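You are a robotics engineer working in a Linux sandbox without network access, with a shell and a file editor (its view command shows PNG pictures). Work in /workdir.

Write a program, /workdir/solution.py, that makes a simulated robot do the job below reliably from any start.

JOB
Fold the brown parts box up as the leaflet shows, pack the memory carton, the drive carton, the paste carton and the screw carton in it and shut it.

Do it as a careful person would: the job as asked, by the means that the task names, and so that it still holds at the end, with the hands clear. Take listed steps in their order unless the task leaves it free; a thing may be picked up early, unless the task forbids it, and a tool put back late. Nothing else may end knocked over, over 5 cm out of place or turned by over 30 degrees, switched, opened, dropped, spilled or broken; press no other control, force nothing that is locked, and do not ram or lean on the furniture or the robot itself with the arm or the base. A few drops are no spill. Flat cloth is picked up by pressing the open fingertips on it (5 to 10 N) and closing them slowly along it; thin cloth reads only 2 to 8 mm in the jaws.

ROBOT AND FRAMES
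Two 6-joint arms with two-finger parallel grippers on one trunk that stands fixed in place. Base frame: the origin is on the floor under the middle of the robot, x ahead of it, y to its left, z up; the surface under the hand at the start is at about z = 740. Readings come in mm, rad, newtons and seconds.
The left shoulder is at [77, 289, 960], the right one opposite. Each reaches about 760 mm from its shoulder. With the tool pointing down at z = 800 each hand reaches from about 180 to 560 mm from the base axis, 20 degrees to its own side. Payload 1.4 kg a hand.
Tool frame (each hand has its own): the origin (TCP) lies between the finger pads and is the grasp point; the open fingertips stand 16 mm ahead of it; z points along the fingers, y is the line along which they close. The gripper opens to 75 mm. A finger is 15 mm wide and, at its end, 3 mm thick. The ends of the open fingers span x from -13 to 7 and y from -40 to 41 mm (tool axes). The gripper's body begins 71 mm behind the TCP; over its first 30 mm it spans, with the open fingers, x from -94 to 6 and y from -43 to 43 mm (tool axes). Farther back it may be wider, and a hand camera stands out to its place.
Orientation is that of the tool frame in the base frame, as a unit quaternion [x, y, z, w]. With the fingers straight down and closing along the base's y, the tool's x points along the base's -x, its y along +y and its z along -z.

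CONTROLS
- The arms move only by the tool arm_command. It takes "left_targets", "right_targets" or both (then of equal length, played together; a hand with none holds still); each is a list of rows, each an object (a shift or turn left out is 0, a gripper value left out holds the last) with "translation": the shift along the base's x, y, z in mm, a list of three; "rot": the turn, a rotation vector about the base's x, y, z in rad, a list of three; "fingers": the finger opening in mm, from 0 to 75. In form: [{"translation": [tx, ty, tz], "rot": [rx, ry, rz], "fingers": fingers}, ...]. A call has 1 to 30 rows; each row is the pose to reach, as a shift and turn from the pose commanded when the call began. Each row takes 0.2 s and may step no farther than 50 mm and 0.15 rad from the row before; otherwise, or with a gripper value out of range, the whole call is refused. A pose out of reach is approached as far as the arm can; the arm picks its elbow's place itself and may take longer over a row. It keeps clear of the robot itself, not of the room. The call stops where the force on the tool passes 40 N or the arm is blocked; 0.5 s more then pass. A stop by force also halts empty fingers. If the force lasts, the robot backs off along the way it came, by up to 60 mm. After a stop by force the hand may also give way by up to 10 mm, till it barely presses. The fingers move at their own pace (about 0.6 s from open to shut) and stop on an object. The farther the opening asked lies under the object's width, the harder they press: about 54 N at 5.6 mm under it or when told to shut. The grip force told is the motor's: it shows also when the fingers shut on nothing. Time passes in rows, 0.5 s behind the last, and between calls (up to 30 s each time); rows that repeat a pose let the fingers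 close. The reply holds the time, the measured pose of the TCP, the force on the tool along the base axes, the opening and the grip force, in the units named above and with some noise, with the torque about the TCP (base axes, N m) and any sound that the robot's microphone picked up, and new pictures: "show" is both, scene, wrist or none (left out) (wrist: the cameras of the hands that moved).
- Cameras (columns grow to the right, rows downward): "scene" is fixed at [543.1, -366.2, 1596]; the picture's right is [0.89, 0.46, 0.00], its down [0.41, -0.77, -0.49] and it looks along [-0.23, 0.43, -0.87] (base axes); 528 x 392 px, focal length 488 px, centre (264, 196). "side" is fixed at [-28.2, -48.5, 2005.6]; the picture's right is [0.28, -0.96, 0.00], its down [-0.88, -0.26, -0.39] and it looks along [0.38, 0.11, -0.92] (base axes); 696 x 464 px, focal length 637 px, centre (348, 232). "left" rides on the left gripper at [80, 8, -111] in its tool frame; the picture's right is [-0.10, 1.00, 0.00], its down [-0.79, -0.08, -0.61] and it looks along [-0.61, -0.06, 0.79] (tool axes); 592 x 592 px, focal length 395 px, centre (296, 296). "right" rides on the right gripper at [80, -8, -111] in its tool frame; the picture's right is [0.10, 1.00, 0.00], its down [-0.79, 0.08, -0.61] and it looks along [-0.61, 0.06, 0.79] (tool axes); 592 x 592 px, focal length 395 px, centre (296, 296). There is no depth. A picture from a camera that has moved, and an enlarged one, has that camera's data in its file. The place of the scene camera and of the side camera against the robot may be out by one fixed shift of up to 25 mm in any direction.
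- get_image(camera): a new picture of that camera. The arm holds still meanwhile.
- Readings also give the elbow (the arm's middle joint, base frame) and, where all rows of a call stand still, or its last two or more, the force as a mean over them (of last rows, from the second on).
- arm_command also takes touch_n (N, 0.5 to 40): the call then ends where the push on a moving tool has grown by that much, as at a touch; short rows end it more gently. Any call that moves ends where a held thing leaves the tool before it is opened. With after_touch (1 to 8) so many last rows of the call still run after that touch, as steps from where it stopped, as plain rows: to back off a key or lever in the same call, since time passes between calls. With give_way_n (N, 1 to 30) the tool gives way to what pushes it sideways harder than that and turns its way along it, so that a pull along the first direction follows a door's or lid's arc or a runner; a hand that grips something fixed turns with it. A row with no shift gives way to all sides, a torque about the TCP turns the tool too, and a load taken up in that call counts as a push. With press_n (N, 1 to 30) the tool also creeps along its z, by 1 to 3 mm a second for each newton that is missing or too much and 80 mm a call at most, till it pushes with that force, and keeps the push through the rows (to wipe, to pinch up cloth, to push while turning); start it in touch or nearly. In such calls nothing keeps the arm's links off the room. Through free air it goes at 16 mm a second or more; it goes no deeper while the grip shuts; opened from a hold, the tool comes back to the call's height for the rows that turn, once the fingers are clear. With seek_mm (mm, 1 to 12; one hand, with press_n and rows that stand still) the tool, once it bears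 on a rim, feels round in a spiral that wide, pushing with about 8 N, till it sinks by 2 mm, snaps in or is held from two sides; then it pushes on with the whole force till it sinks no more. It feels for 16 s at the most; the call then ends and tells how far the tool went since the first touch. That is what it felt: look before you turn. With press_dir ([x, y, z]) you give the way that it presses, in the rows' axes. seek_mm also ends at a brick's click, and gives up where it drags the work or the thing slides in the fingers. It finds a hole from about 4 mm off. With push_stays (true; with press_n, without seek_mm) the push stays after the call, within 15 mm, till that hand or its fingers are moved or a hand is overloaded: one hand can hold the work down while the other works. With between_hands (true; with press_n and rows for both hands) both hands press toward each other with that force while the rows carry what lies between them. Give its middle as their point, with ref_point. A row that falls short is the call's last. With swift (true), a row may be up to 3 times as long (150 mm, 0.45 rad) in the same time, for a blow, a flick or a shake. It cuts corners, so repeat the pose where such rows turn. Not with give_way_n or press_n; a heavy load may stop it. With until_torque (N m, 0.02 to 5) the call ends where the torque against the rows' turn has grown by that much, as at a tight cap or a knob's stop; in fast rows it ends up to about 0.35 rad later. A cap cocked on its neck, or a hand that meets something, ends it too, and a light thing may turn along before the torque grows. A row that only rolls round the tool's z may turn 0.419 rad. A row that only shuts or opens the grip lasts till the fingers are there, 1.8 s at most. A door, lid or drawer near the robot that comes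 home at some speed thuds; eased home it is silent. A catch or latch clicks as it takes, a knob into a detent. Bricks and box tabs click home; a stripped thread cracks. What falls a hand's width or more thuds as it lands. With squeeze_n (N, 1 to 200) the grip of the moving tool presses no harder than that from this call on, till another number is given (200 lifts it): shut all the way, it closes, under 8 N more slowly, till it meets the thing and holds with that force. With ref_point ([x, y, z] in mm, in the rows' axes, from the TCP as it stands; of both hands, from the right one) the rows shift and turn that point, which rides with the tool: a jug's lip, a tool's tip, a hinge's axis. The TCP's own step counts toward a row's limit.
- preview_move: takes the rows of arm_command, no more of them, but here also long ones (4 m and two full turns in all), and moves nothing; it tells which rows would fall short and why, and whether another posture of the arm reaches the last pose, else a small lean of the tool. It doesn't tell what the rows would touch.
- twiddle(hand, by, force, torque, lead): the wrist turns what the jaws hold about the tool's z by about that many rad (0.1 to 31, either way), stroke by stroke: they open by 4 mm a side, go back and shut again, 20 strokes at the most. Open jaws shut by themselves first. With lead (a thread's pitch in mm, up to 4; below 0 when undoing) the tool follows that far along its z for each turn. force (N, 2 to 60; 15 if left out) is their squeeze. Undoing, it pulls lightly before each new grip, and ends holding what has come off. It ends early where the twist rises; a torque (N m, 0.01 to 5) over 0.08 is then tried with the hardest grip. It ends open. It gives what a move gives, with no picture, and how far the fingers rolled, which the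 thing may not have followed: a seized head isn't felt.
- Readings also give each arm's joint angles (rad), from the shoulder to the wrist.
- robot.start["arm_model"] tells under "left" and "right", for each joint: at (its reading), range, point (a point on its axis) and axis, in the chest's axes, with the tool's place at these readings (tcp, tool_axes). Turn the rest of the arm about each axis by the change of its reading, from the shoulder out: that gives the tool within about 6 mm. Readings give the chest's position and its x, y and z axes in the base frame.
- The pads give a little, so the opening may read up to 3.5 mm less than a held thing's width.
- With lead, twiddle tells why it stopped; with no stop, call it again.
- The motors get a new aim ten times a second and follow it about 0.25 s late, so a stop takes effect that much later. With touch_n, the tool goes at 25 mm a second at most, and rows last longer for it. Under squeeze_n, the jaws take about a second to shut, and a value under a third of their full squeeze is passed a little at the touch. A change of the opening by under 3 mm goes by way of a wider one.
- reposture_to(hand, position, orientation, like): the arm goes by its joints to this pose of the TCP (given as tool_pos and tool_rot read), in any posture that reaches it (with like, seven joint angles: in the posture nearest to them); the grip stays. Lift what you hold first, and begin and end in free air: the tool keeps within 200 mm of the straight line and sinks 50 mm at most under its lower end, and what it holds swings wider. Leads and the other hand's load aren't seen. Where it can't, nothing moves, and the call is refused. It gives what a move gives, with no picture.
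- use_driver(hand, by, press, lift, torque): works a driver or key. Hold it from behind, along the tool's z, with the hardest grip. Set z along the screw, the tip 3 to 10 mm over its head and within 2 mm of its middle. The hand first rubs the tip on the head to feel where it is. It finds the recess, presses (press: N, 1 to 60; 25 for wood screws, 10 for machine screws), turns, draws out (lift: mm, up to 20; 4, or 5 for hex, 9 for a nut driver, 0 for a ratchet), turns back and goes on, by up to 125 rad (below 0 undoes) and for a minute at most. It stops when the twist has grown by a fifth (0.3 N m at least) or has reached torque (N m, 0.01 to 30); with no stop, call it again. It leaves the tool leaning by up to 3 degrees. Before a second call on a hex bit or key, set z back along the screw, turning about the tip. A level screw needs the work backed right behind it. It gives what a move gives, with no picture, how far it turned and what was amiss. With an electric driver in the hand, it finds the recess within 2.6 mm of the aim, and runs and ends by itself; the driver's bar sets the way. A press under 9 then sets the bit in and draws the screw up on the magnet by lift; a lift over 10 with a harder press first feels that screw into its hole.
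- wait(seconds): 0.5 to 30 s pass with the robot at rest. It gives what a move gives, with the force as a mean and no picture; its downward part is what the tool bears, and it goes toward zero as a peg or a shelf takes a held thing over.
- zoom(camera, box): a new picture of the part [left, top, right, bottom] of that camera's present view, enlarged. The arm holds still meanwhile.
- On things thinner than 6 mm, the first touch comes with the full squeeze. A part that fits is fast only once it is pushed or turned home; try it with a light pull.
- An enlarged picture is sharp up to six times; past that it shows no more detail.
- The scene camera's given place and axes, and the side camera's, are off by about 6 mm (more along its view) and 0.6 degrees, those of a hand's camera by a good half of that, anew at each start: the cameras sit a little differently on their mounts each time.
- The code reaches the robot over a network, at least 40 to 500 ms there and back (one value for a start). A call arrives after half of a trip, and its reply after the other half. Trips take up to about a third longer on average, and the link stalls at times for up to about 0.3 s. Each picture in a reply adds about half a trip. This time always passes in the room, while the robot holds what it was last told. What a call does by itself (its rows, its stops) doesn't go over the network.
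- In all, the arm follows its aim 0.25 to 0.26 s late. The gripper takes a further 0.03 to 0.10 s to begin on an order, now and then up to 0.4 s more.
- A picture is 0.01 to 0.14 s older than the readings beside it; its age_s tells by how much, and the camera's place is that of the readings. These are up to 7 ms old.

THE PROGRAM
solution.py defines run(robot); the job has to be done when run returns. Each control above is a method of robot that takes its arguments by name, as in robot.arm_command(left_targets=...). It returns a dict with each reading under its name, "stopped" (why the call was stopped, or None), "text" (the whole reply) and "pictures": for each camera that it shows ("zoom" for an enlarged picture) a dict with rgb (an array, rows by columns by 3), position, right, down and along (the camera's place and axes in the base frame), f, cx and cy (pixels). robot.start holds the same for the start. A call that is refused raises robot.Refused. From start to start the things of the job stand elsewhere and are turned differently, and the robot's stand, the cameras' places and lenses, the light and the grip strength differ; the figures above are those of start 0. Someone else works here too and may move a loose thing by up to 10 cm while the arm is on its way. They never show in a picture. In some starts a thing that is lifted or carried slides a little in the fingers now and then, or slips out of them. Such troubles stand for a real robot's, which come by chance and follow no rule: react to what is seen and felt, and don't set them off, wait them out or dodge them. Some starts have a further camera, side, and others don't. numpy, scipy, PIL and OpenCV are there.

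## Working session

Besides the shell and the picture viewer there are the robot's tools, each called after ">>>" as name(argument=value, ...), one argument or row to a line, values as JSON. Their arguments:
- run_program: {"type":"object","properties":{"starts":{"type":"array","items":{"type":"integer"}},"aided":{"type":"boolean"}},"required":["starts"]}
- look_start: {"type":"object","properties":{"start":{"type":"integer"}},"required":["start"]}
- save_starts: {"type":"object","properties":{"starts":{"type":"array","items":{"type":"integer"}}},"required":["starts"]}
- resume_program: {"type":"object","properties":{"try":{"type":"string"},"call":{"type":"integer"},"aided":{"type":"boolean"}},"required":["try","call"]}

Start 0 reads:
clock: 0.0
left_tool_pos: [321.2, 91.7, 951.1]
left_tool_rot: [0.002, 1.0, -0.004, -0.002]
left_force: [-0.6, 0.3, -0.2]
left_moment: [-0.03, 0.01, 0.02]
left_grip_width: 75.0
left_grip_force: 0.0
left_joint angles: [0.597, 0.379, 0.0, 1.489, 1.274, 1.562, 0.593]
left_elbow: [157.1, 233.9, 1205.0]
right_tool_pos: [341.9, -198.2, 952.9]
right_tool_rot: [-0.003, 1.0, 0.003, 0.002]
right_force: [-0.8, 0.2, -0.5]
right_moment: [-0.05, 0.0, 0.03]
right_grip_width: 75.0
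right_grip_force: 0.0
right_joint angles: [0.3, 0.264, 0.0, 1.632, 1.241, 1.566, 0.297]
right_elbow: [145.1, -274.1, 1214.9]
chest position: [-0.1, 0.1, 960.0]
chest axes: [[1.0, 0.0, 0.0], [0.0, 1.0, 0.0], [0.0, 0.0, 1.0]]
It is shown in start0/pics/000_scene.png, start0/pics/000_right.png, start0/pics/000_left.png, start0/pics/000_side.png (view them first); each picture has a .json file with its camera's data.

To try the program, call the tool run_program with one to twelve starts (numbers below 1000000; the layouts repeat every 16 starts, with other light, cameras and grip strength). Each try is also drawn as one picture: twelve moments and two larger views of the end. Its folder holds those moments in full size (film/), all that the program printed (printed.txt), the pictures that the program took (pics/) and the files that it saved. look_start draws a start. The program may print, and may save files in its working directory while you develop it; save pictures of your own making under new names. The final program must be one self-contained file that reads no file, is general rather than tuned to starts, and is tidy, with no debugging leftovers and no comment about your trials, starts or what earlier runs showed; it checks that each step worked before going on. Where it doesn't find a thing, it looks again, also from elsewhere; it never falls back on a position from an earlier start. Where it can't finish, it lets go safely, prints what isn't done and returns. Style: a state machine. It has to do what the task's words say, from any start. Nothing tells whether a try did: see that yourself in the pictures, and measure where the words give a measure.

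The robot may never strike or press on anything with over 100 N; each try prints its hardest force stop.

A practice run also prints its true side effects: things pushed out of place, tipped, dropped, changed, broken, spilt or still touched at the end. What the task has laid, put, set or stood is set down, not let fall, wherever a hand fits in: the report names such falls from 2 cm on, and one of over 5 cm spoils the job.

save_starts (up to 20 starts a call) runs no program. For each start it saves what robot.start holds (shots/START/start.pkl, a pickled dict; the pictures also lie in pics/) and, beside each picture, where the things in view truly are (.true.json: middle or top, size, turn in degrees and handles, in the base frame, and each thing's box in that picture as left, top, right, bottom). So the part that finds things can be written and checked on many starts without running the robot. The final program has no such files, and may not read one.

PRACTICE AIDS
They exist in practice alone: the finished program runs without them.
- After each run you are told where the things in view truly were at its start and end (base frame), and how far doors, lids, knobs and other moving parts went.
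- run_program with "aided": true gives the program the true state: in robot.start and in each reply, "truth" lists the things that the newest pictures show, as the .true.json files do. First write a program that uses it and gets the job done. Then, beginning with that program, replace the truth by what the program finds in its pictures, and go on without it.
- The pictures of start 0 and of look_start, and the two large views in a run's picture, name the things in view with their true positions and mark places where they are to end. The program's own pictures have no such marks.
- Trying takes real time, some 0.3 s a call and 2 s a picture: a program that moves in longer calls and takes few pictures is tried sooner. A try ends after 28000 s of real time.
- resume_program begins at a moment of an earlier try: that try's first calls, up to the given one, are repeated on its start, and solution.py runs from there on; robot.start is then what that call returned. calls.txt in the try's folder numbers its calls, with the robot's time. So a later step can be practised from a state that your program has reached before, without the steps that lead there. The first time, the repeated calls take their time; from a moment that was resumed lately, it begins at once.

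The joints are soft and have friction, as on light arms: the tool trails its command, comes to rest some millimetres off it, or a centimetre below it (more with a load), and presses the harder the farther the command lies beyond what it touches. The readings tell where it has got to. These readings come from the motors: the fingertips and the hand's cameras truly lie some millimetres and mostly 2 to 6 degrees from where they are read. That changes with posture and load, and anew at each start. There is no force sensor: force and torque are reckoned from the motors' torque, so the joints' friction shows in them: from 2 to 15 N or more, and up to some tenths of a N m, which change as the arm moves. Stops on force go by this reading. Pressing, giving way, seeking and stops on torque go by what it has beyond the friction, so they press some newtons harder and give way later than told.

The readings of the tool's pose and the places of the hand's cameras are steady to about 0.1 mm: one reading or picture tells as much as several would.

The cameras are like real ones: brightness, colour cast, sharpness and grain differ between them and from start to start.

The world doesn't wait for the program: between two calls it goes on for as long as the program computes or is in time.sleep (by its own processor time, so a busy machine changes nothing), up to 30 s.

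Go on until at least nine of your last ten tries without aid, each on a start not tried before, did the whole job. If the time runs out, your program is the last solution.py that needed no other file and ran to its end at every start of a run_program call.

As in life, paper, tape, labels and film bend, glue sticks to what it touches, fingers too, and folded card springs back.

```bash
cd /workdir; ls -laR . | head -50; cat start0/pics/*.json; nproc; free -g; python3 -c "import cv2, scipy, numpy; print(cv2.__version__, scipy.__version__, numpy.__version__)"
```

```text
.:
total 16
drwxr-xr-x  4 agent agent 4096 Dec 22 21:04 .
drwxr-xr-x 22 root  root  4096 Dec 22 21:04 ..
drwxr-xr-x  2 agent agent 4096 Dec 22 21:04 pics
drwxr-xr-x  3 agent agent 4096 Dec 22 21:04 start0

./pics:
total 8
drwxr-xr-x 2 agent agent 4096 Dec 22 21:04 .
drwxr-xr-x 4 agent agent 4096 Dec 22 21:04 ..

./start0:
total 12
drwxr-xr-x 3 agent agent 4096 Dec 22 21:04 .
drwxr-xr-x 4 agent agent 4096 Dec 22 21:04 ..
drwxr-xr-x 2 agent agent 4096 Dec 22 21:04 pics

./start0/pics:
total 1716
drwxr-xr-x 2 agent agent   4096 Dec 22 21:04 .
drwxr-xr-x 3 agent agent   4096 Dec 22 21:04 ..
-rw-r--r-- 1 agent agent    197 Jan  1  1970 000_left.json
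-rw-r--r-- 1 agent agent 410816 Jan  1  1970 000_left.png
-rw-r--r-- 1 agent agent    196 Jan  1  1970 000_right.json
-rw-r--r-- 1 agent agent 427902 Jan  1  1970 000_right.png
-rw-r--r-- 1 agent agent    195 Jan  1  1970 000_scene.json
-rw-r--r-- 1 agent agent 363067 Jan  1  1970 000_scene.png
-rw-r--r-- 1 agent agent    195 Jan  1  1970 000_side.json
-rw-r--r-- 1 agent agent 522792 Jan  1  1970 000_side.png
{"position": [241.7, 100.1, 1062.0], "right": [0.1012, 0.9949, -0.007], "down": [0.7894, -0.0761, 0.6091], "along": [0.6054, -0.0672, -0.7931], "f": 395.0, "cx": 296.0, "cy": 296.0, "age_s": 0.111}{"position": [260.7, -207.1, 1063.5], "right": [-0.1019, 0.9947, 0.0069], "down": [0.7855, 0.0762, 0.6142], "along": [0.6105, 0.068, -0.7891], "f": 395.0, "cx": 296.0, "cy": 296.0, "age_s": 0.113}{"position": [543.1, -366.2, 1596.0], "right": [0.886, 0.4637, 0.0], "down": [0.4052, -0.7742, -0.4863], "along": [-0.2255, 0.4308, -0.8738], "f": 487.7, "cx": 264.0, "cy": 196.0, "age_s": 0.118}{"position": [-28.2, -48.5, 2005.6], "right": [0.2774, -0.9608, 0.0], "down": [-0.8846, -0.2554, -0.3903], "along": [0.375, 0.1083, -0.9207], "f": 637.4, "cx": 348.0, "cy": 232.0, "age_s": 0.126}2
               total        used        free      shared  buff/cache   available
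Mem:               3           0           3           0           0           3
Swap:              0           0           0
4.12.0 1.16.1 2.3.5
```

View /workdir/start0/pics/000_scene.png

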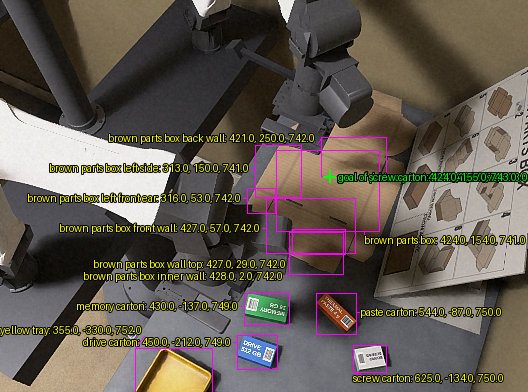

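View /workdir/start0/pics/000_side.png

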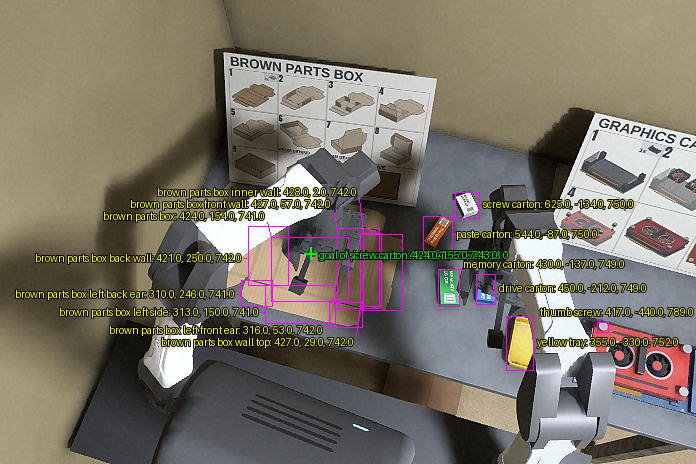

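View /workdir/start0/pics/000_left.png

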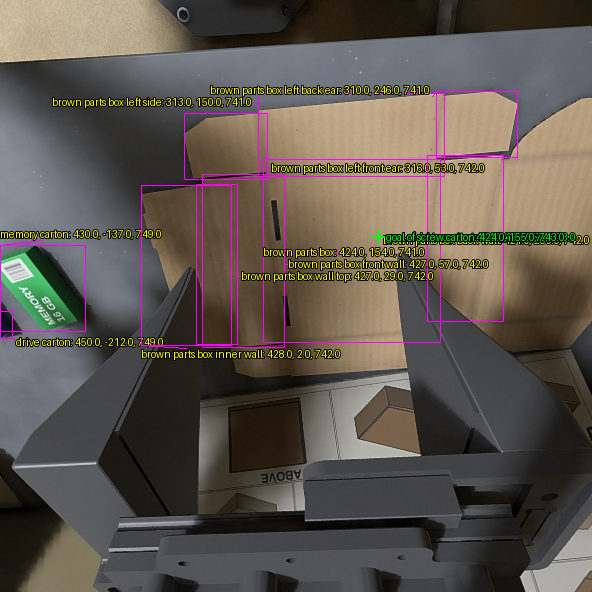

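View /workdir/start0/pics/000_right.png

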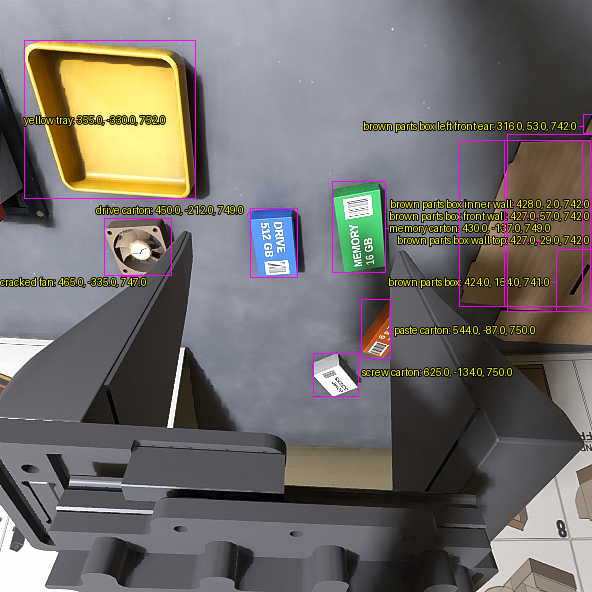

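>>> save_starts(
  starts=[0,1,2,3,4,5,6,7,8,9,10,11,12,13,14,15],
)

```text
shots/0: start.pkl, pics/000_scene.true.json, pics/000_right.true.json, pics/000_left.true.json, pics/000_side.true.json
shots/1: start.pkl, pics/000_scene.true.json, pics/000_right.true.json, pics/000_left.true.json, pics/000_side.true.json
shots/2: start.pkl, pics/000_scene.true.json, pics/000_right.true.json, pics/000_left.true.json, pics/000_side.true.json
shots/3: start.pkl, pics/000_scene.true.json, pics/000_right.true.json, pics/000_left.true.json, pics/000_side.true.json
shots/4: start.pkl, pics/000_scene.true.json, pics/000_right.true.json, pics/000_left.true.json, pics/000_side.true.json
shots/5: start.pkl, pics/000_scene.true.json, pics/000_right.true.json, pics/000_left.true.json, pics/000_side.true.json
shots/6: start.pkl, pics/000_scene.true.json, pics/000_right.true.json, pics/000_left.true.json, pics/000_side.true.json
shots/7: start.pkl, pics/000_scene.true.json, pics/000_right.true.json, pics/000_left.true.json, pics/000_side.true.json
shots/8: start.pkl, pics/000_scene.true.json, pics/000_right.true.json, pics/000_left.true.json, pics/000_side.true.json
shots/9: start.pkl, pics/000_scene.true.json, pics/000_right.true.json, pics/000_left.true.json, pics/000_side.true.json
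shots/10: start.pkl, pics/000_scene.true.json, pics/000_right.true.json, pics/000_left.true.json, pics/000_side.true.json
shots/11: start.pkl, pics/000_scene.true.json, pics/000_right.true.json, pics/000_left.true.json, pics/000_side.true.json
shots/12: start.pkl, pics/000_scene.true.json, pics/000_right.true.json, pics/000_left.true.json, pics/000_side.true.json
shots/13: start.pkl, pics/000_scene.true.json, pics/000_right.true.json, pics/000_left.true.json, pics/000_side.true.json
shots/14: start.pkl, pics/000_scene.true.json, pics/000_right.true.json, pics/000_left.true.json, pics/000_side.true.json
shots/15: start.pkl, pics/000_scene.true.json, pics/000_right.true.json, pics/000_left.true.json, pics/000_side.true.json
```

```bash
cd /workdir; ls shots/0 shots/0/pics; for f in shots/0/pics/*.true.json; do echo $f; cat $f; echo; done; python3 -c "
import pickle
s=pickle.load(open('shots/0/start.pkl','rb'))
for k,v in s.items():
    if k=='pictures':
        for c,p in v.items(): print(c,{a:(b if a!='rgb' else b.shape) for a,b in p.items()})
    else: print(k,v)
"
```

```text
shots/0:
pics
start.pkl

shots/0/pics:
000_left.json
000_left.png
000_left.true.json
000_right.json
000_right.png
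000_right.true.json
000_scene.json
000_scene.png
000_scene.true.json
000_side.json
000_side.png
000_side.true.json
shots/0/pics/000_left.true.json
{"time_s": 0.0, "things": [{"name": "brown parts box", "centre": [424.0, 154.0, 741.0], "size": [173.0, 143.0, 3.0], "yaw": 2.0, "tilt": 0, "foot_top_z": [740.0, 743.0], "box": [263, 159, 440, 342]}, {"name": "memory carton", "centre": [430.0, -137.0, 749.0], "size": [76.0, 38.0, 18.0], "yaw": -165.0, "tilt": 0, "foot_top_z": [740.0, 758.0], "box": [0, 245, 85, 331]}, {"name": "brown parts box inside", "top": [424.0, 155.0, 743.0], "size": [146.0, 106.0], "yaw": 2.0}, {"name": "drive carton", "centre": [450.0, -212.0, 749.0], "size": [60.0, 36.0, 18.0], "yaw": 9.0, "tilt": 0, "foot_top_z": [740.0, 758.0], "box": [0, 311, 12, 338]}, {"name": "paste carton", "centre": [544.0, -87.0, 750.0], "size": [72.0, 26.0, 20.0], "yaw": -18.0, "tilt": 0, "foot_top_z": [740.0, 760.0]}, {"name": "screw carton", "centre": [625.0, -134.0, 750.0], "size": [46.0, 34.0, 20.0], "yaw": -144.0, "tilt": 0, "foot_top_z": [740.0, 760.0]}, {"name": "brown parts box left side", "centre": [313.0, 150.0, 741.0], "moves": "turns", "axis": [-0.03, 1.0, 0.0], "pivot": [337.0, 151.0, 741.0], "now": 0.0, "shut_open": [90.0, 0.0], "box": [258, 93, 444, 176]}, {"name": "brown parts box left front ear", "centre": [316.0, 53.0, 742.0], "handles": [[326.0, 30.0, 742.0]], "moves": "turns", "axis": [-1.0, -0.03, 0.0], "pivot": [314.0, 82.0, 741.0], "now": 0.0, "shut_open": [90.0, 0.0], "box": [184, 113, 267, 179]}, {"name": "brown parts box front wall", "centre": [427.0, 57.0, 742.0], "moves": "turns", "axis": [-1.0, -0.03, 0.0], "pivot": [426.0, 82.0, 741.0], "now": 0.0, "shut_open": [90.0, 0.0], "box": [202, 174, 284, 347]}, {"name": "yellow tray", "centre": [355.0,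 -330.0, 752.0], "size": [100.0, 100.0, 25.0], "yaw": -90.0, "tilt": 0, "foot_top_z": [740.0, 765.0]}, {"name": "brown parts box wall top", "centre": [427.0, 29.0, 742.0], "moves": "turns", "axis": [-1.0, -0.03, 0.0], "pivot": [427.0, 33.0, 742.0], "now": 0.0, "shut_open": [90.0, 0.0], "box": [196, 184, 237, 344]}, {"name": "brown parts box left back ear", "centre": [310.0, 246.0, 741.0], "handles": [[319.0, 267.0, 741.0]], "moves": "turns", "axis": [1.0, 0.03, 0.0], "pivot": [310.0, 218.0, 741.0], "now": 0.0, "shut_open": [90.0, 0.0], "box": [436, 91, 517, 157]}, {"name": "brown parts box inner wall", "centre": [428.0, 2.0, 742.0], "handles": [[429.0, -14.0, 742.0]], "moves": "turns", "axis": [-1.0, -0.03, 0.0], "pivot": [428.0, 26.0, 742.0], "now": 0.0, "shut_open": [90.0, 0.0], "box": [141, 185, 231, 345]}, {"name": "brown parts box back wall", "centre": [421.0, 250.0, 742.0], "moves": "turns", "axis": [1.0, 0.03, 0.0], "pivot": [421.0, 225.0, 741.0], "now": 0.0, "shut_open": [90.0, 0.0], "box": [427, 155, 503, 321]}, {"name": "cracked fan", "centre": [465.0, -335.0, 747.0], "size": [50.0, 50.0, 14.0], "yaw": -82.0, "tilt": 0, "foot_top_z": [740.0, 754.0]}, {"name": "thumb screw", "centre": [417.0, -440.0, 789.0], "size": [17.0, 17.0, 26.0], "yaw": -90.0, "tilt": 0, "foot_top_z": [776.0, 802.0]}]}
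shots/0/pics/000_right.true.json
{"time_s": 0.0, "things": [{"name": "brown parts box", "centre": [424.0, 154.0, 741.0], "size": [173.0, 143.0, 3.0], "yaw": 2.0, "tilt": 0, "foot_top_z": [740.0, 743.0], "box": [556, 249, 592, 311]}, {"name": "memory carton", "centre": [430.0, -137.0, 749.0], "size": [76.0, 38.0, 18.0], "yaw": -165.0, "tilt": 0, "foot_top_z": [740.0, 758.0], "box": [332, 181, 385, 272]}, {"name": "brown parts box inside", "top": [424.0, 155.0, 743.0], "size": [146.0, 106.0], "yaw": 2.0}, {"name": "drive carton", "centre": [450.0, -212.0, 749.0], "size": [60.0, 36.0, 18.0], "yaw": 9.0, "tilt": 0, "foot_top_z": [740.0, 758.0], "box": [250, 208, 297, 277]}, {"name": "paste carton", "centre": [544.0, -87.0, 750.0], "size": [72.0, 26.0, 20.0], "yaw": -18.0, "tilt": 0, "foot_top_z": [740.0, 760.0], "box": [361, 299, 390, 358]}, {"name": "screw carton", "centre": [625.0, -134.0, 750.0], "size": [46.0, 34.0, 20.0], "yaw": -144.0, "tilt": 0, "foot_top_z": [740.0, 760.0], "box": [313, 353, 358, 396]}, {"name": "brown parts box left side", "centre": [313.0, 150.0, 741.0], "moves": "turns", "axis": [-0.03, 1.0, 0.0], "pivot": [337.0, 151.0, 741.0], "now": 0.0, "shut_open": [90.0, 0.0]}, {"name": "brown parts box left front ear", "centre": [316.0, 53.0, 742.0], "handles": [[326.0, 30.0, 742.0]], "moves": "turns", "axis": [-1.0, -0.03, 0.0], "pivot": [314.0, 82.0, 741.0], "now": 0.0, "shut_open": [90.0, 0.0], "box": [583, 114, 592, 133]}, {"name": "brown parts box front wall", "centre": [427.0, 57.0, 742.0], "moves": "turns", "axis": [-1.0, -0.03, 0.0], "pivot": [426.0, 82.0, 741.0], "now": 0.0, "shut_open": [90.0, 0.0], "box": [507, 134, 592, 311]}, {"name": "yellow tray", "centre": [355.0, -330.0, 752.0], "size": [100.0, 100.0, 25.0], "yaw": -90.0, "tilt": 0, "foot_top_z":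 [740.0, 765.0], "box": [24, 40, 195, 198]}, {"name": "brown parts box wall top", "centre": [427.0, 29.0, 742.0], "moves": "turns", "axis": [-1.0, -0.03, 0.0], "pivot": [427.0, 33.0, 742.0], "now": 0.0, "shut_open": [90.0, 0.0], "box": [504, 140, 590, 306]}, {"name": "brown parts box left back ear", "centre": [310.0, 246.0, 741.0], "handles": [[319.0, 267.0, 741.0]], "moves": "turns", "axis": [1.0, 0.03, 0.0], "pivot": [310.0, 218.0, 741.0], "now": 0.0, "shut_open": [90.0, 0.0]}, {"name": "brown parts box inner wall", "centre": [428.0, 2.0, 742.0], "handles": [[429.0, -14.0, 742.0]], "moves": "turns", "axis": [-1.0, -0.03, 0.0], "pivot": [428.0, 26.0, 742.0], "now": 0.0, "shut_open": [90.0, 0.0], "box": [459, 140, 582, 306]}, {"name": "brown parts box back wall", "centre": [421.0, 250.0, 742.0], "moves": "turns", "axis": [1.0, 0.03, 0.0], "pivot": [421.0, 225.0, 741.0], "now": 0.0, "shut_open": [90.0, 0.0]}, {"name": "cracked fan", "centre": [465.0, -335.0, 747.0], "size": [50.0, 50.0, 14.0], "yaw": -82.0, "tilt": 0, "foot_top_z": [740.0, 754.0], "box": [104, 218, 171, 275]}, {"name": "thumb screw", "centre": [417.0, -440.0, 789.0], "size": [17.0, 17.0, 26.0], "yaw": -90.0, "tilt": 0, "foot_top_z": [776.0, 802.0]}]}
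shots/0/pics/000_scene.true.json
{"time_s": 0.0, "things": [{"name": "brown parts box", "centre": [424.0, 154.0, 741.0], "size": [173.0, 143.0, 3.0], "yaw": 2.0, "tilt": 0, "foot_top_z": [740.0, 743.0], "box": [276, 150, 379, 231]}, {"name": "memory carton", "centre": [430.0, -137.0, 749.0], "size": [76.0, 38.0, 18.0], "yaw": -165.0, "tilt": 0, "foot_top_z": [740.0, 758.0], "box": [244, 293, 289, 325]}, {"name": "brown parts box inside", "top": [424.0, 155.0, 743.0], "size": [146.0, 106.0], "yaw": 2.0}, {"name": "drive carton", "centre": [450.0, -212.0, 749.0], "size": [60.0, 36.0, 18.0], "yaw": 9.0, "tilt": 0, "foot_top_z": [740.0, 758.0], "box": [237, 335, 277, 369]}, {"name": "paste carton", "centre": [544.0, -87.0, 750.0], "size": [72.0, 26.0, 20.0], "yaw": -18.0, "tilt": 0, "foot_top_z": [740.0, 760.0], "box": [316, 293, 356, 334]}, {"name": "screw carton", "centre": [625.0, -134.0, 750.0], "size": [46.0, 34.0, 20.0], "yaw": -144.0, "tilt": 0, "foot_top_z": [740.0, 760.0], "box": [353, 345, 386, 372]}, {"name": "brown parts box left side", "centre": [313.0, 150.0, 741.0], "moves": "turns", "axis": [-0.03, 1.0, 0.0], "pivot": [337.0, 151.0, 741.0], "now": 0.0, "shut_open": [90.0, 0.0], "box": [255, 145, 301, 197]}, {"name": "brown parts box left front ear", "centre": [316.0, 53.0, 742.0], "handles": [[326.0, 30.0, 742.0]], "moves": "turns", "axis": [-1.0, -0.03, 0.0], "pivot": [314.0, 82.0, 741.0], "now": 0.0, "shut_open": [90.0, 0.0], "box": [247, 188, 275, 213]}, {"name": "brown parts box front wall", "centre": [427.0, 57.0, 742.0], "moves": "turns", "axis": [-1.0, -0.03, 0.0], "pivot": [426.0, 82.0, 741.0], "now": 0.0, "shut_open": [90.0, 0.0], "box": [266, 198, 355, 253]}, {"name": "yellow tray", "centre": [355.0, -330.0, 752.0], "size": [100.0, 100.0, 25.0], "yaw":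 -90.0, "tilt": 0, "foot_top_z": [740.0, 765.0], "box": [135, 348, 212, 392]}, {"name": "brown parts box wall top", "centre": [427.0, 29.0, 742.0], "moves": "turns", "axis": [-1.0, -0.03, 0.0], "pivot": [427.0, 33.0, 742.0], "now": 0.0, "shut_open": [90.0, 0.0], "box": [292, 229, 345, 254]}, {"name": "brown parts box left back ear", "centre": [310.0, 246.0, 741.0], "handles": [[319.0, 267.0, 741.0]], "moves": "turns", "axis": [1.0, 0.03, 0.0], "pivot": [310.0, 218.0, 741.0], "now": 0.0, "shut_open": [90.0, 0.0]}, {"name": "brown parts box inner wall", "centre": [428.0, 2.0, 742.0], "handles": [[429.0, -14.0, 742.0]], "moves": "turns", "axis": [-1.0, -0.03, 0.0], "pivot": [428.0, 26.0, 742.0], "now": 0.0, "shut_open": [90.0, 0.0], "box": [289, 232, 343, 274]}, {"name": "brown parts box back wall", "centre": [421.0, 250.0, 742.0], "moves": "turns", "axis": [1.0, 0.03, 0.0], "pivot": [421.0, 225.0, 741.0], "now": 0.0, "shut_open": [90.0, 0.0], "box": [321, 137, 386, 176]}, {"name": "cracked fan", "centre": [465.0, -335.0, 747.0], "size": [50.0, 50.0, 14.0], "yaw": -82.0, "tilt": 0, "foot_top_z": [740.0, 754.0]}, {"name": "thumb screw", "centre": [417.0, -440.0, 789.0], "size": [17.0, 17.0, 26.0], "yaw": -90.0, "tilt": 0, "foot_top_z": [776.0, 802.0]}]}
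shots/0/pics/000_side.true.json
{"time_s": 0.0, "things": [{"name": "brown parts box", "centre": [424.0, 154.0, 741.0], "size": [173.0, 143.0, 3.0], "yaw": 2.0, "tilt": 0, "foot_top_z": [740.0, 743.0], "box": [271, 237, 348, 301]}, {"name": "memory carton", "centre": [430.0, -137.0, 749.0], "size": [76.0, 38.0, 18.0], "yaw": -165.0, "tilt": 0, "foot_top_z": [740.0, 758.0], "box": [438, 269, 459, 306]}, {"name": "brown parts box inside", "top": [424.0, 155.0, 743.0], "size": [146.0, 106.0], "yaw": 2.0}, {"name": "drive carton", "centre": [450.0, -212.0, 749.0], "size": [60.0, 36.0, 18.0], "yaw": 9.0, "tilt": 0, "foot_top_z": [740.0, 758.0], "box": [476, 274, 495, 304]}, {"name": "paste carton", "centre": [544.0, -87.0, 750.0], "size": [72.0, 26.0, 20.0], "yaw": -18.0, "tilt": 0, "foot_top_z": [740.0, 760.0], "box": [423, 216, 452, 250]}, {"name": "screw carton", "centre": [625.0, -134.0, 750.0], "size": [46.0, 34.0, 20.0], "yaw": -144.0, "tilt": 0, "foot_top_z": [740.0, 760.0], "box": [455, 192, 479, 218]}, {"name": "brown parts box left side", "centre": [313.0, 150.0, 741.0], "moves": "turns", "axis": [-0.03, 1.0, 0.0], "pivot": [337.0, 151.0, 741.0], "now": 0.0, "shut_open": [90.0, 0.0], "box": [265, 285, 335, 323]}, {"name": "brown parts box left front ear", "centre": [316.0, 53.0, 742.0], "handles": [[326.0, 30.0, 742.0]], "moves": "turns", "axis": [-1.0, -0.03, 0.0], "pivot": [314.0, 82.0, 741.0], "now": 0.0, "shut_open": [90.0, 0.0], "box": [329, 302, 362, 327]}, {"name": "brown parts box front wall", "centre": [427.0, 57.0, 742.0], "moves": "turns", "axis": [-1.0, -0.03, 0.0], "pivot": [426.0, 82.0, 741.0], "now": 0.0, "shut_open": [90.0, 0.0], "box": [337, 228, 379, 308]}, {"name": "yellow tray", "centre": [355.0, -330.0, 752.0], "size": [100.0, 100.0, 25.0], "yaw":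 -90.0, "tilt": 0, "foot_top_z": [740.0, 765.0], "box": [506, 316, 533, 370]}, {"name": "brown parts box wall top", "centre": [427.0, 29.0, 742.0], "moves": "turns", "axis": [-1.0, -0.03, 0.0], "pivot": [427.0, 33.0, 742.0], "now": 0.0, "shut_open": [90.0, 0.0], "box": [360, 233, 381, 306]}, {"name": "brown parts box left back ear", "centre": [310.0, 246.0, 741.0], "handles": [[319.0, 267.0, 741.0]], "moves": "turns", "axis": [1.0, 0.03, 0.0], "pivot": [310.0, 218.0, 741.0], "now": 0.0, "shut_open": [90.0, 0.0], "box": [241, 280, 272, 306]}, {"name": "brown parts box inner wall", "centre": [428.0, 2.0, 742.0], "handles": [[429.0, -14.0, 742.0]], "moves": "turns", "axis": [-1.0, -0.03, 0.0], "pivot": [428.0, 26.0, 742.0], "now": 0.0, "shut_open": [90.0, 0.0], "box": [363, 234, 402, 310]}, {"name": "brown parts box back wall", "centre": [421.0, 250.0, 742.0], "moves": "turns", "axis": [1.0, 0.03, 0.0], "pivot": [421.0, 225.0, 741.0], "now": 0.0, "shut_open": [90.0, 0.0], "box": [248, 226, 288, 285]}, {"name": "cracked fan", "centre": [465.0, -335.0, 747.0], "size": [50.0, 50.0, 14.0], "yaw": -82.0, "tilt": 0, "foot_top_z": [740.0, 754.0]}, {"name": "thumb screw", "centre": [417.0, -440.0, 789.0], "size": [17.0, 17.0, 26.0], "yaw": -90.0, "tilt": 0, "foot_top_z": [776.0, 802.0], "box": [597, 322, 608, 332]}]}
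stopped None
text clock: 0.0
left_tool_pos: [321.2, 91.7, 951.1]
left_tool_rot: [0.002, 1.0, -0.004, -0.002]
left_force: [-0.6, 0.3, -0.2]
left_moment: [-0.03, 0.01, 0.02]
left_grip_width: 75.0
left_grip_force: 0.0
left_joint angles: [0.597, 0.379, 0.0, 1.489, 1.274, 1.562, 0.593]
left_elbow: [157.1, 233.9, 1205.0]
right_tool_pos: [341.9, -198.2, 952.9]
right_tool_rot: [-0.003, 1.0, 0.003, 0.002]
right_force: [-0.8, 0.2, -0.5]
right_moment: [-0.05, 0.0, 0.03]
right_grip_width: 75.0
right_grip_force: 0.0
right_joint angles: [0.3, 0.264, 0.0, 1.632, 1.241, 1.566, 0.297]
right_elbow: [145.1, -274.1, 1214.9]
chest position: [-0.1, 0.1, 960.0]
chest axes: [[1.0, 0.0, 0.0], [0.0, 1.0, 0.0], [0.0, 0.0, 1.0]]
clock 0.0
left_tool_pos [321.2, 91.7, 951.1]
left_tool_rot [0.002, 1.0, -0.004, -0.002]
left_force [-0.6, 0.3, -0.2]
left_moment [-0.03, 0.01, 0.02]
left_grip_width 75.0
left_grip_force 0.0
left_joint angles [0.597, 0.379, 0.0, 1.489, 1.274, 1.562, 0.593]
left_elbow [157.1, 233.9, 1205.0]
right_tool_pos [341.9, -198.2, 952.9]
right_tool_rot [-0.003, 1.0, 0.003, 0.002]
right_force [-0.8, 0.2, -0.5]
right_moment [-0.05, 0.0, 0.03]
right_grip_width 75.0
right_grip_force 0.0
right_joint angles [0.3, 0.264, 0.0, 1.632, 1.241, 1.566, 0.297]
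right_elbow [145.1, -274.1, 1214.9]
chest position [-0.1, 0.1, 960.0]
chest axes [[1.0, 0.0, 0.0], [0.0, 1.0, 0.0], [0.0, 0.0, 1.0]]
scene {'position': array([ 543.1, -366.2, 1596. ]), 'right': array([0.886 , 0.4637, 0.    ]), 'down': array([ 0.4052, -0.7742, -0.4863]), 'along': array([-0.2255,  0.4308, -0.8738]), 'f': 487.7, 'cx': 264.0, 'cy': 196.0, 'age_s': 0.118, 'rgb': (392, 528, 3)}
right {'position': array([ 260.7, -207.1, 1063.5]), 'right': array([-0.1019,  0.9947,  0.0069]), 'down': array([0.7855, 0.0762, 0.6142]), 'along': array([ 0.6105,  0.068 , -0.7891]), 'f': 395.0, 'cx': 296.0, 'cy': 296.0, 'age_s': 0.113, 'rgb': (592, 592, 3)}
left {'position': array([ 241.7,  100.1, 1062. ]), 'right': array([ 0.1012,  0.9949, -0.007 ]), 'down': array([ 0.7894, -0.0761,  0.6091]), 'along': array([ 0.6054, -0.0672, -0.7931]), 'f': 395.0, 'cx': 296.0, 'cy': 296.0, 'age_s': 0.111, 'rgb': (592, 592, 3)}
side {'position': array([ -28.2,  -48.5, 2005.6]), 'right': array([ 0.2774, -0.9608,  0.    ]), 'down': array([-0.8846, -0.2554, -0.3903]), 'along': array([ 0.375 ,  0.1083, -0.9207]), 'f': 637.4, 'cx': 348.0, 'cy': 232.0, 'age_s': 0.126, 'rgb': (464, 696, 3)}
arm_model {'left': {'at': [0.59603, 0.37821, 0.0, 1.48894, 1.27339, 1.56259, 0.59254], 'range': [[-2.58309, 3.01942], [-1.53589, 2.05949], [0.0, 0.0], [0.03491, 3.05433], [-1.53589, 1.53589], [0.03491, 3.10669], [-2.05949, 2.05949]], 'point': [[60.0, 300.0, -40.9], [76.5, 288.8, 0.0], [76.5, 288.8, 0.0], [157.2, 234.0, 245.3], [365.6, 92.6, 231.2], [398.4, 70.4, 157.2], [365.6, 92.4, 121.9]], 'axis': [[0.0, 0.0, -1.0], [0.5614, 0.8275, 0.0], [0.0, 0.0, 0.0], [0.5614, 0.8275, 0.0], [0.5614, 0.8275, 0.0], [0.8275, -0.5614, 0.0011], [0.0037, 0.0074, 1.0]], 'slides': [False, False, False, False, False, False, False], 'tcp':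 [321.1, 91.5, -8.9], 'tool_axes': [[-1.0, 0.0036, 0.0037], [0.0035, 1.0, -0.0074], [-0.0037, -0.0074, -1.0]]}, 'right': {'at': [0.30072, 0.26424, 0.0, 1.63223, 1.24041, 1.56573, 0.29601], 'range': [[-2.58309, 3.01942], [-1.53589, 2.05949], [0.0, 0.0], [0.03491, 3.05433], [-1.53589, 1.53589], [0.03491, 3.10669], [-2.05949, 2.05949]], 'point': [[60.0, -300.0, -40.9], [79.1, -294.1, 0.0], [79.1, -294.1, 0.0], [144.9, -273.6, 254.8], [385.0, -199.2, 233.3], [423.0, -187.4, 159.5], [385.4, -198.9, 124.0]], 'axis': [[0.0, 0.0, 1.0], [-0.2963, 0.9551, 0.0], [0.0, 0.0, 0.0], [-0.2963, 0.9551, 0.0], [-0.2963, 0.9551, 0.0], [-0.9551, -0.2963, -0.0047], [0.003, 0.0062, -1.0]], 'slides': [False, False, False, False, False, False, False], 'tcp': [341.8, -198.3, -7.1], 'tool_axes': [[-1.0, -0.0048, -0.0031], [-0.0048, 1.0, 0.0062], [0.003, 0.0062, -1.0]]}}
```

```bash
cd /workdir; python3 -c "
import pickle,json,glob
import numpy as np
from PIL import Image
ims=[]
for i in range(16):
    s=pickle.load(open(f'shots/{i}/start.pkl','rb'))
    T={}
    for f in glob.glob(f'shots/{i}/pics/*.true.json'):
        for t in json.load(open(f))['things']: T[t['name']]=t
    print(i, list(s['pictures']), s['left_tool_pos'], s['right_tool_pos'], s['pictures']['scene']['position'], s['pictures']['scene']['rgb'].shape, s['pictures']['scene']['f'],s['pictures']['left']['f'], s['chest position'])
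    for n,t in T.items():
        if 'moves' in t or 'inside' in n: continue
        print('    ',n,t.get('centre'),t.get('size'),t.get('yaw'))
    print('    ',[n[16:] for n in T if 'moves' in T[n]])
    ims.append(np.array(Image.fromarray(s['pictures']['scene']['rgb']).resize((528,392))))
Image.fromarray(np.vstack([np.hstack(ims[r*4:r*4+4]) for r in range(4)])).save('pics/scenes.png')
"
```

```text
0 ['scene', 'right', 'left', 'side'] [321.2, 91.7, 951.1] [341.9, -198.2, 952.9] [ 543.1 -366.2 1596. ] (392, 528, 3) 487.7 395.0 [-0.1, 0.1, 960.0]
     brown parts box [424.0, 154.0, 741.0] [173.0, 143.0, 3.0] 2.0
     memory carton [430.0, -137.0, 749.0] [76.0, 38.0, 18.0] -165.0
     drive carton [450.0, -212.0, 749.0] [60.0, 36.0, 18.0] 9.0
     paste carton [544.0, -87.0, 750.0] [72.0, 26.0, 20.0] -18.0
     screw carton [625.0, -134.0, 750.0] [46.0, 34.0, 20.0] -144.0
     yellow tray [355.0, -330.0, 752.0] [100.0, 100.0, 25.0] -90.0
     cracked fan [465.0, -335.0, 747.0] [50.0, 50.0, 14.0] -82.0
     thumb screw [417.0, -440.0, 789.0] [17.0, 17.0, 26.0] -90.0
     ['left side', 'left front ear', 'front wall', 'wall top', 'left back ear', 'inner wall', 'back wall']
1 ['scene', 'right', 'left', 'side'] [308.9, 129.1, 951.6] [362.6, -156.5, 952.3] [ 607.  -603.4 1832.9] (392, 528, 3) 538.5 395.0 [0.3, 0.1, 960.0]
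     brown parts box [425.0, 198.0, 741.0] [173.0, 143.0, 3.0] -12.0
     memory carton [630.0, -162.0, 749.0] [76.0, 38.0, 18.0] 116.0
     drive carton [386.0, -157.0, 749.0] [60.0, 36.0, 18.0] -82.0
     paste carton [380.0, -68.0, 750.0] [72.0, 26.0, 20.0] 5.0
     screw carton [463.0, -50.0, 750.0] [46.0, 34.0, 20.0] -73.0
     yellow tray [355.0, -280.0, 752.0] [100.0, 100.0, 25.0] -90.0
     cracked fan [465.0, -285.0, 747.0] [50.0, 50.0, 14.0] -82.0
     thumb screw [417.0, -390.0, 789.0] [17.0, 17.0, 26.0] -90.0
     ['left front ear', 'left side', 'front wall', 'wall top', 'inner wall', 'left back ear']
2 ['scene', 'right', 'left', 'side'] [321.1, 85.3, 952.2] [349.0, -184.6, 952.1] [ 171.  -543.3 1338.2] (392, 528, 3) 538.5 395.0 [-0.1, -0.1, 960.0]
     brown parts box [378.0, 143.0, 741.0] [173.0, 143.0, 3.0] 19.0
     memory carton [578.0, -169.0, 749.0] [76.0, 38.0, 18.0] 20.0
     drive carton [388.0, -111.0, 749.0] [60.0, 36.0, 18.0] 96.0
     paste carton [465.0, -85.0, 750.0] [72.0, 26.0, 20.0] -100.0
     screw carton [533.0, -63.0, 750.0] [46.0, 34.0, 20.0] 158.0
     yellow tray [355.0, -280.0, 752.0] [100.0, 100.0, 25.0] -90.0
     cracked fan [465.0, -285.0, 747.0] [50.0, 50.0, 14.0] -82.0
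     thumb screw [417.0, -390.0, 789.0] [17.0, 17.0, 26.0] -90.0
     ['left side', 'left front ear', 'front wall', 'wall top', 'inner wall', 'left back ear', 'back wall']
3 ['scene', 'right', 'left', 'side'] [252.5, 104.2, 1014.6] [330.2, -217.0, 979.5] [ 596.8 -637.8 1323. ] (392, 528, 3) 424.9 395.0 [0.1, -0.1, 960.1]
     brown parts box [459.0, 149.0, 741.0] [173.0, 143.0, 3.0] -1.0
     memory carton [562.0, -151.0, 749.0] [76.0, 38.0, 18.0] 95.0
     drive carton [674.0, -203.0, 749.0] [60.0, 36.0, 18.0] 27.0
     paste carton [597.0, -272.0, 750.0] [72.0, 26.0, 20.0] 3.0
     screw carton [416.0, -141.0, 750.0] [46.0, 34.0, 20.0] 48.0
     yellow tray [455.0, -330.0, 752.0] [100.0, 100.0, 25.0] -90.0
     thumb screw [517.0, -440.0, 789.0] [17.0, 17.0, 26.0] -90.0
     cracked fan [565.0, -335.0, 747.0] [50.0, 50.0, 14.0] -82.0
     ['left side', 'left front ear', 'left back ear', 'front wall', 'inner wall', 'wall top']
4 ['scene', 'right', 'left', 'side'] [255.3, 96.9, 1008.1] [309.5, -125.0, 973.0] [ 600.6 -320.3 1546.8] (392, 528, 3) 436.0 395.0 [-0.2, -0.1, 960.0]
     brown parts box [432.0, 163.0, 741.0] [173.0, 143.0, 3.0] 3.0
     memory carton [314.0, -54.0, 749.0] [76.0, 38.0, 18.0] 180.0
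     drive carton [576.0, -72.0, 749.0] [60.0, 36.0, 18.0] 109.0
     paste carton [497.0, -112.0, 750.0] [72.0, 26.0, 20.0] -138.0
     screw carton [299.0, -158.0, 750.0] [46.0, 34.0, 20.0] -164.0
     yellow tray [355.0, -280.0, 752.0] [100.0, 100.0, 25.0] -90.0
     cracked fan [465.0, -285.0, 747.0] [50.0, 50.0, 14.0] -82.0
     thumb screw [417.0, -390.0, 789.0] [17.0, 17.0, 26.0] -90.0
     ['left front ear', 'left side', 'inner wall', 'wall top', 'left back ear', 'front wall']
5 ['scene', 'right', 'left', 'side'] [300.4, 145.3, 974.0] [341.3, -509.1, 951.3] [ 406.8 -936.5 1827.9] (392, 528, 3) 538.5 395.0 [0.0, 0.0, 960.1]
     brown parts box [476.0, 196.0, 741.0] [173.0, 143.0, 3.0] 5.0
     memory carton [658.0, -131.0, 749.0] [76.0, 38.0, 18.0] -38.0
     drive carton [455.0, -109.0, 749.0] [60.0, 36.0, 18.0] 174.0
     paste carton [392.0, -31.0, 750.0] [72.0, 26.0, 20.0] 144.0
     screw carton [551.0, -116.0, 750.0] [46.0, 34.0, 20.0] 126.0
     thumb screw [467.0, -340.0, 789.0] [17.0, 17.0, 26.0] -90.0
     black fan [425.0, -384.0, 775.0] [50.0, 50.0, 14.0] -90.0
     red shroud [425.0, -420.0, 787.0] [184.0, 108.0, 27.0] -90.0
     graphics card [421.0, -417.0, 766.0] [185.0, 112.0, 40.0] -90.0
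     ['left side', 'left front ear']
6 ['scene', 'right', 'left', 'side'] [290.7, 164.0, 982.5] [272.6, -442.7, 988.6] [ 492.5 -686.1 1519.6] (392, 528, 3) 538.5 395.0 [-0.1, 0.0, 960.0]
     brown parts box [504.0, 215.0, 741.0] [173.0, 143.0, 3.0] -1.0
     memory carton [578.0, -2.0, 749.0] [76.0, 38.0, 18.0] -85.0
     drive carton [429.0, -104.0, 749.0] [60.0, 36.0, 18.0] 42.0
     paste carton [681.0, -44.0, 750.0] [72.0, 26.0, 20.0] 170.0
     screw carton [702.0, -162.0, 750.0] [46.0, 34.0, 20.0] 10.0
     thumb screw [517.0, -500.0, 789.0] [17.0, 17.0, 26.0] -90.0
     red shroud [475.0, -420.0, 787.0] [184.0, 108.0, 27.0] -90.0
     black fan [475.0, -384.0, 775.0] [50.0, 50.0, 14.0] -90.0
     graphics card [471.0, -417.0, 766.0] [185.0, 112.0, 40.0] -90.0
     ['left side', 'left front ear', 'left back ear']
7 ['scene', 'right', 'left', 'side'] [322.0, 228.2, 975.7] [294.1, -408.6, 950.3] [   8.8 -424.1 1637.9] (392, 528, 3) 538.5 395.0 [-0.1, 0.0, 960.0]
     brown parts box [470.0, 292.0, 741.0] [173.0, 143.0, 3.0] -2.0
     memory carton [410.0, -62.0, 749.0] [76.0, 38.0, 18.0] 116.0
     drive carton [405.0, 80.0, 749.0] [60.0, 36.0, 18.0] 30.0
     paste carton [587.0, 46.0, 750.0] [72.0, 26.0, 20.0] 2.0
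     screw carton [567.0, -95.0, 750.0] [46.0, 34.0, 20.0] 63.0
     thumb screw [467.0, -290.0, 789.0] [17.0, 17.0, 26.0] -90.0
     red shroud [425.0, -370.0, 787.0] [184.0, 108.0, 27.0] -90.0
     black fan [425.0, -334.0, 775.0] [50.0, 50.0, 14.0] -90.0
     graphics card [421.0, -367.0, 766.0] [185.0, 112.0, 40.0] -90.0
     ['left front ear', 'left side']
8 ['scene', 'right', 'left', 'side'] [360.2, 161.6, 952.2] [262.7, -71.1, 996.6] [ 603.4 -301.8 1553.8] (392, 528, 3) 419.3 395.0 [0.1, 0.0, 959.9]
     brown parts box [384.0, 212.0, 741.0] [173.0, 143.0, 3.0] 9.0
     memory carton [315.0, -81.0, 749.0] [76.0, 38.0, 18.0] -108.0
     drive carton [380.0, -93.0, 749.0] [60.0, 36.0, 18.0] -90.0
     paste carton [539.0, -138.0, 750.0] [72.0, 26.0, 20.0] 107.0
     screw carton [519.0, -1.0, 750.0] [46.0, 34.0, 20.0] -93.0
     ['front wall', 'wall top', 'left side', 'left front ear', 'inner wall', 'back wall', 'right side', 'right front ear', 'left back ear', 'right back ear']
9 ['scene', 'right', 'left', 'side'] [321.6, 230.2, 951.7] [280.9, -427.7, 979.0] [-164.2 -578.2 1895.5] (392, 528, 3) 538.5 395.0 [0.1, 0.2, 960.0]
     brown parts box [435.0, 215.0, 741.0] [173.0, 143.0, 3.0] 8.0
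     memory carton [308.0, 13.0, 749.0] [76.0, 38.0, 18.0] 118.0
     drive carton [399.0, -25.0, 749.0] [60.0, 36.0, 18.0] -86.0
     paste carton [490.0, -35.0, 750.0] [72.0, 26.0, 20.0] -128.0
     screw carton [554.0, -127.0, 750.0] [46.0, 34.0, 20.0] 116.0
     thumb screw [333.0, -290.0, 789.0] [17.0, 17.0, 26.0] -90.0
     red shroud [375.0, -370.0, 787.0] [184.0, 108.0, 27.0] -90.0
     black fan [375.0, -334.0, 775.0] [50.0, 50.0, 14.0] -90.0
     graphics card [371.0, -367.0, 766.0] [185.0, 112.0, 40.0] -90.0
     ['left side', 'left back ear', 'left front ear']
10 ['scene', 'right', 'left', 'side'] [368.4, 275.9, 951.7] [272.2, -35.5, 997.4] [ 645.7 -369.1 1330.9] (392, 528, 3) 474.2 395.0 [0.0, -0.1, 960.0]
     brown parts box [424.0, 255.0, 741.0] [173.0, 143.0, 3.0] 21.0
     memory carton [305.0, -34.0, 749.0] [76.0, 38.0, 18.0] 63.0
     drive carton [414.0, -43.0, 749.0] [60.0, 36.0, 18.0] -150.0
     paste carton [578.0, 6.0, 750.0] [72.0, 26.0, 20.0] -7.0
     screw carton [347.0, 51.0, 750.0] [46.0, 34.0, 20.0] 163.0
     ['back wall', 'left side', 'left back ear', 'front wall', 'left front ear', 'lid', 'left lid wing', 'right side', 'right back ear', 'wall top']
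11 ['scene', 'right', 'left', 'side'] [304.8, 139.3, 1014.9] [334.4, -516.9, 952.8] [ 190.2 -578.1 1667.6] (392, 528, 3) 367.6 395.0 [-0.1, -0.1, 960.2]
     brown parts box [494.0, 171.0, 741.0] [173.0, 143.0, 3.0] -18.0
     memory carton [544.0, -105.0, 749.0] [76.0, 38.0, 18.0] -84.0
     drive carton [639.0, -176.0, 749.0] [60.0, 36.0, 18.0] 64.0
     paste carton [438.0, -109.0, 750.0] [72.0, 26.0, 20.0] -60.0
     screw carton [626.0, -19.0, 750.0] [46.0, 34.0, 20.0] 151.0
     thumb screw [517.0, -390.0, 789.0] [17.0, 17.0, 26.0] -90.0
     red shroud [475.0, -470.0, 787.0] [184.0, 108.0, 27.0] -90.0
     black fan [475.0, -434.0, 775.0] [50.0, 50.0, 14.0] -90.0
     graphics card [471.0, -467.0, 766.0] [185.0, 112.0, 40.0] -90.0
     ['left front ear', 'left side']
12 ['scene', 'right', 'left', 'side'] [282.3, 177.9, 1006.4] [280.3, -433.1, 980.4] [ 122.8 -467.9 1653.7] (392, 528, 3) 379.4 395.0 [0.3, 0.0, 960.1]
     brown parts box [416.0, 199.0, 741.0] [173.0, 143.0, 3.0] 6.0
     memory carton [302.0, -5.0, 749.0] [76.0, 38.0, 18.0] -87.0
     drive carton [406.0, -99.0, 749.0] [60.0, 36.0, 18.0] -80.0
     paste carton [313.0, -112.0, 750.0] [72.0, 26.0, 20.0] 71.0
     screw carton [461.0, -20.0, 750.0] [46.0, 34.0, 20.0] 33.0
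     thumb screw [417.0, -340.0, 789.0] [17.0, 17.0, 26.0] -90.0
     red shroud [375.0, -420.0, 787.0] [184.0, 108.0, 27.0] -90.0
     black fan [375.0, -384.0, 775.0] [50.0, 50.0, 14.0] -90.0
     graphics card [371.0, -417.0, 766.0] [185.0, 112.0, 40.0] -90.0
     ['left side', 'left front ear']
13 ['scene', 'right', 'left', 'side'] [312.1, 118.7, 952.0] [321.4, -95.9, 952.0] [-412.6 -840.1 1935.3] (392, 528, 3) 538.5 395.0 [-0.0, 0.0, 959.9]
     brown parts box [370.0, 192.0, 741.0] [173.0, 143.0, 3.0] 3.0
     memory carton [314.0, -177.0, 749.0] [76.0, 38.0, 18.0] 87.0
     drive carton [494.0, -40.0, 749.0] [60.0, 36.0, 18.0] -32.0
     paste carton [321.0, -100.0, 750.0] [72.0, 26.0, 20.0] 180.0
     screw carton [556.0, -204.0, 750.0] [46.0, 34.0, 20.0] 53.0
     yellow tray [355.0, -280.0, 752.0] [100.0, 100.0, 25.0] -90.0
     ['left front ear', 'front wall', 'wall top', 'left side', 'inner wall', 'left back ear', 'right front ear', 'back wall', 'right side']
14 ['scene', 'right', 'left', 'side'] [314.7, 113.3, 974.8] [352.5, -178.4, 951.7] [ 281.7 -511.9 1411.1] (392, 528, 3) 489.7 395.0 [0.0, -0.0, 960.2]
     brown parts box [393.0, 107.0, 741.0] [173.0, 143.0, 3.0] 16.0
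     memory carton [365.0, -139.0, 749.0] [76.0, 38.0, 18.0] -69.0
     drive carton [461.0, -161.0, 749.0] [60.0, 36.0, 18.0] -144.0
     paste carton [653.0, -88.0, 750.0] [72.0, 26.0, 20.0] -156.0
     screw carton [567.0, -104.0, 750.0] [46.0, 34.0, 20.0] 167.0
     yellow tray [355.0, -280.0, 752.0] [100.0, 100.0, 25.0] -90.0
     cracked fan [465.0, -285.0, 747.0] [50.0, 50.0, 14.0] -82.0
     thumb screw [417.0, -390.0, 789.0] [17.0, 17.0, 26.0] -90.0
     ['left side', 'left back ear', 'back wall', 'inner wall', 'left front ear', 'front wall']
15 ['scene', 'right', 'left', 'side'] [297.9, 150.8, 995.5] [304.7, -136.3, 976.2] [ 670.  -496.5 1378.3] (392, 528, 3) 471.1 395.0 [-0.1, 0.1, 960.1]
     brown parts box [495.0, 183.0, 741.0] [173.0, 143.0, 3.0] 3.0
     memory carton [369.0, -131.0, 749.0] [76.0, 38.0, 18.0] 78.0
     drive carton [493.0, -156.0, 749.0] [60.0, 36.0, 18.0] -139.0
     paste carton [485.0, -64.0, 750.0] [72.0, 26.0, 20.0] 121.0
     screw carton [690.0, -90.0, 750.0] [46.0, 34.0, 20.0] 40.0
     yellow tray [405.0, -280.0, 752.0] [100.0, 100.0, 25.0] -90.0
     thumb screw [383.0, -390.0, 789.0] [17.0, 17.0, 26.0] -90.0
     cracked fan [515.0, -285.0, 747.0] [50.0, 50.0, 14.0] -82.0
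     ['left side', 'left front ear', 'left back ear', 'front wall', 'wall top', 'back wall', 'inner wall']
```

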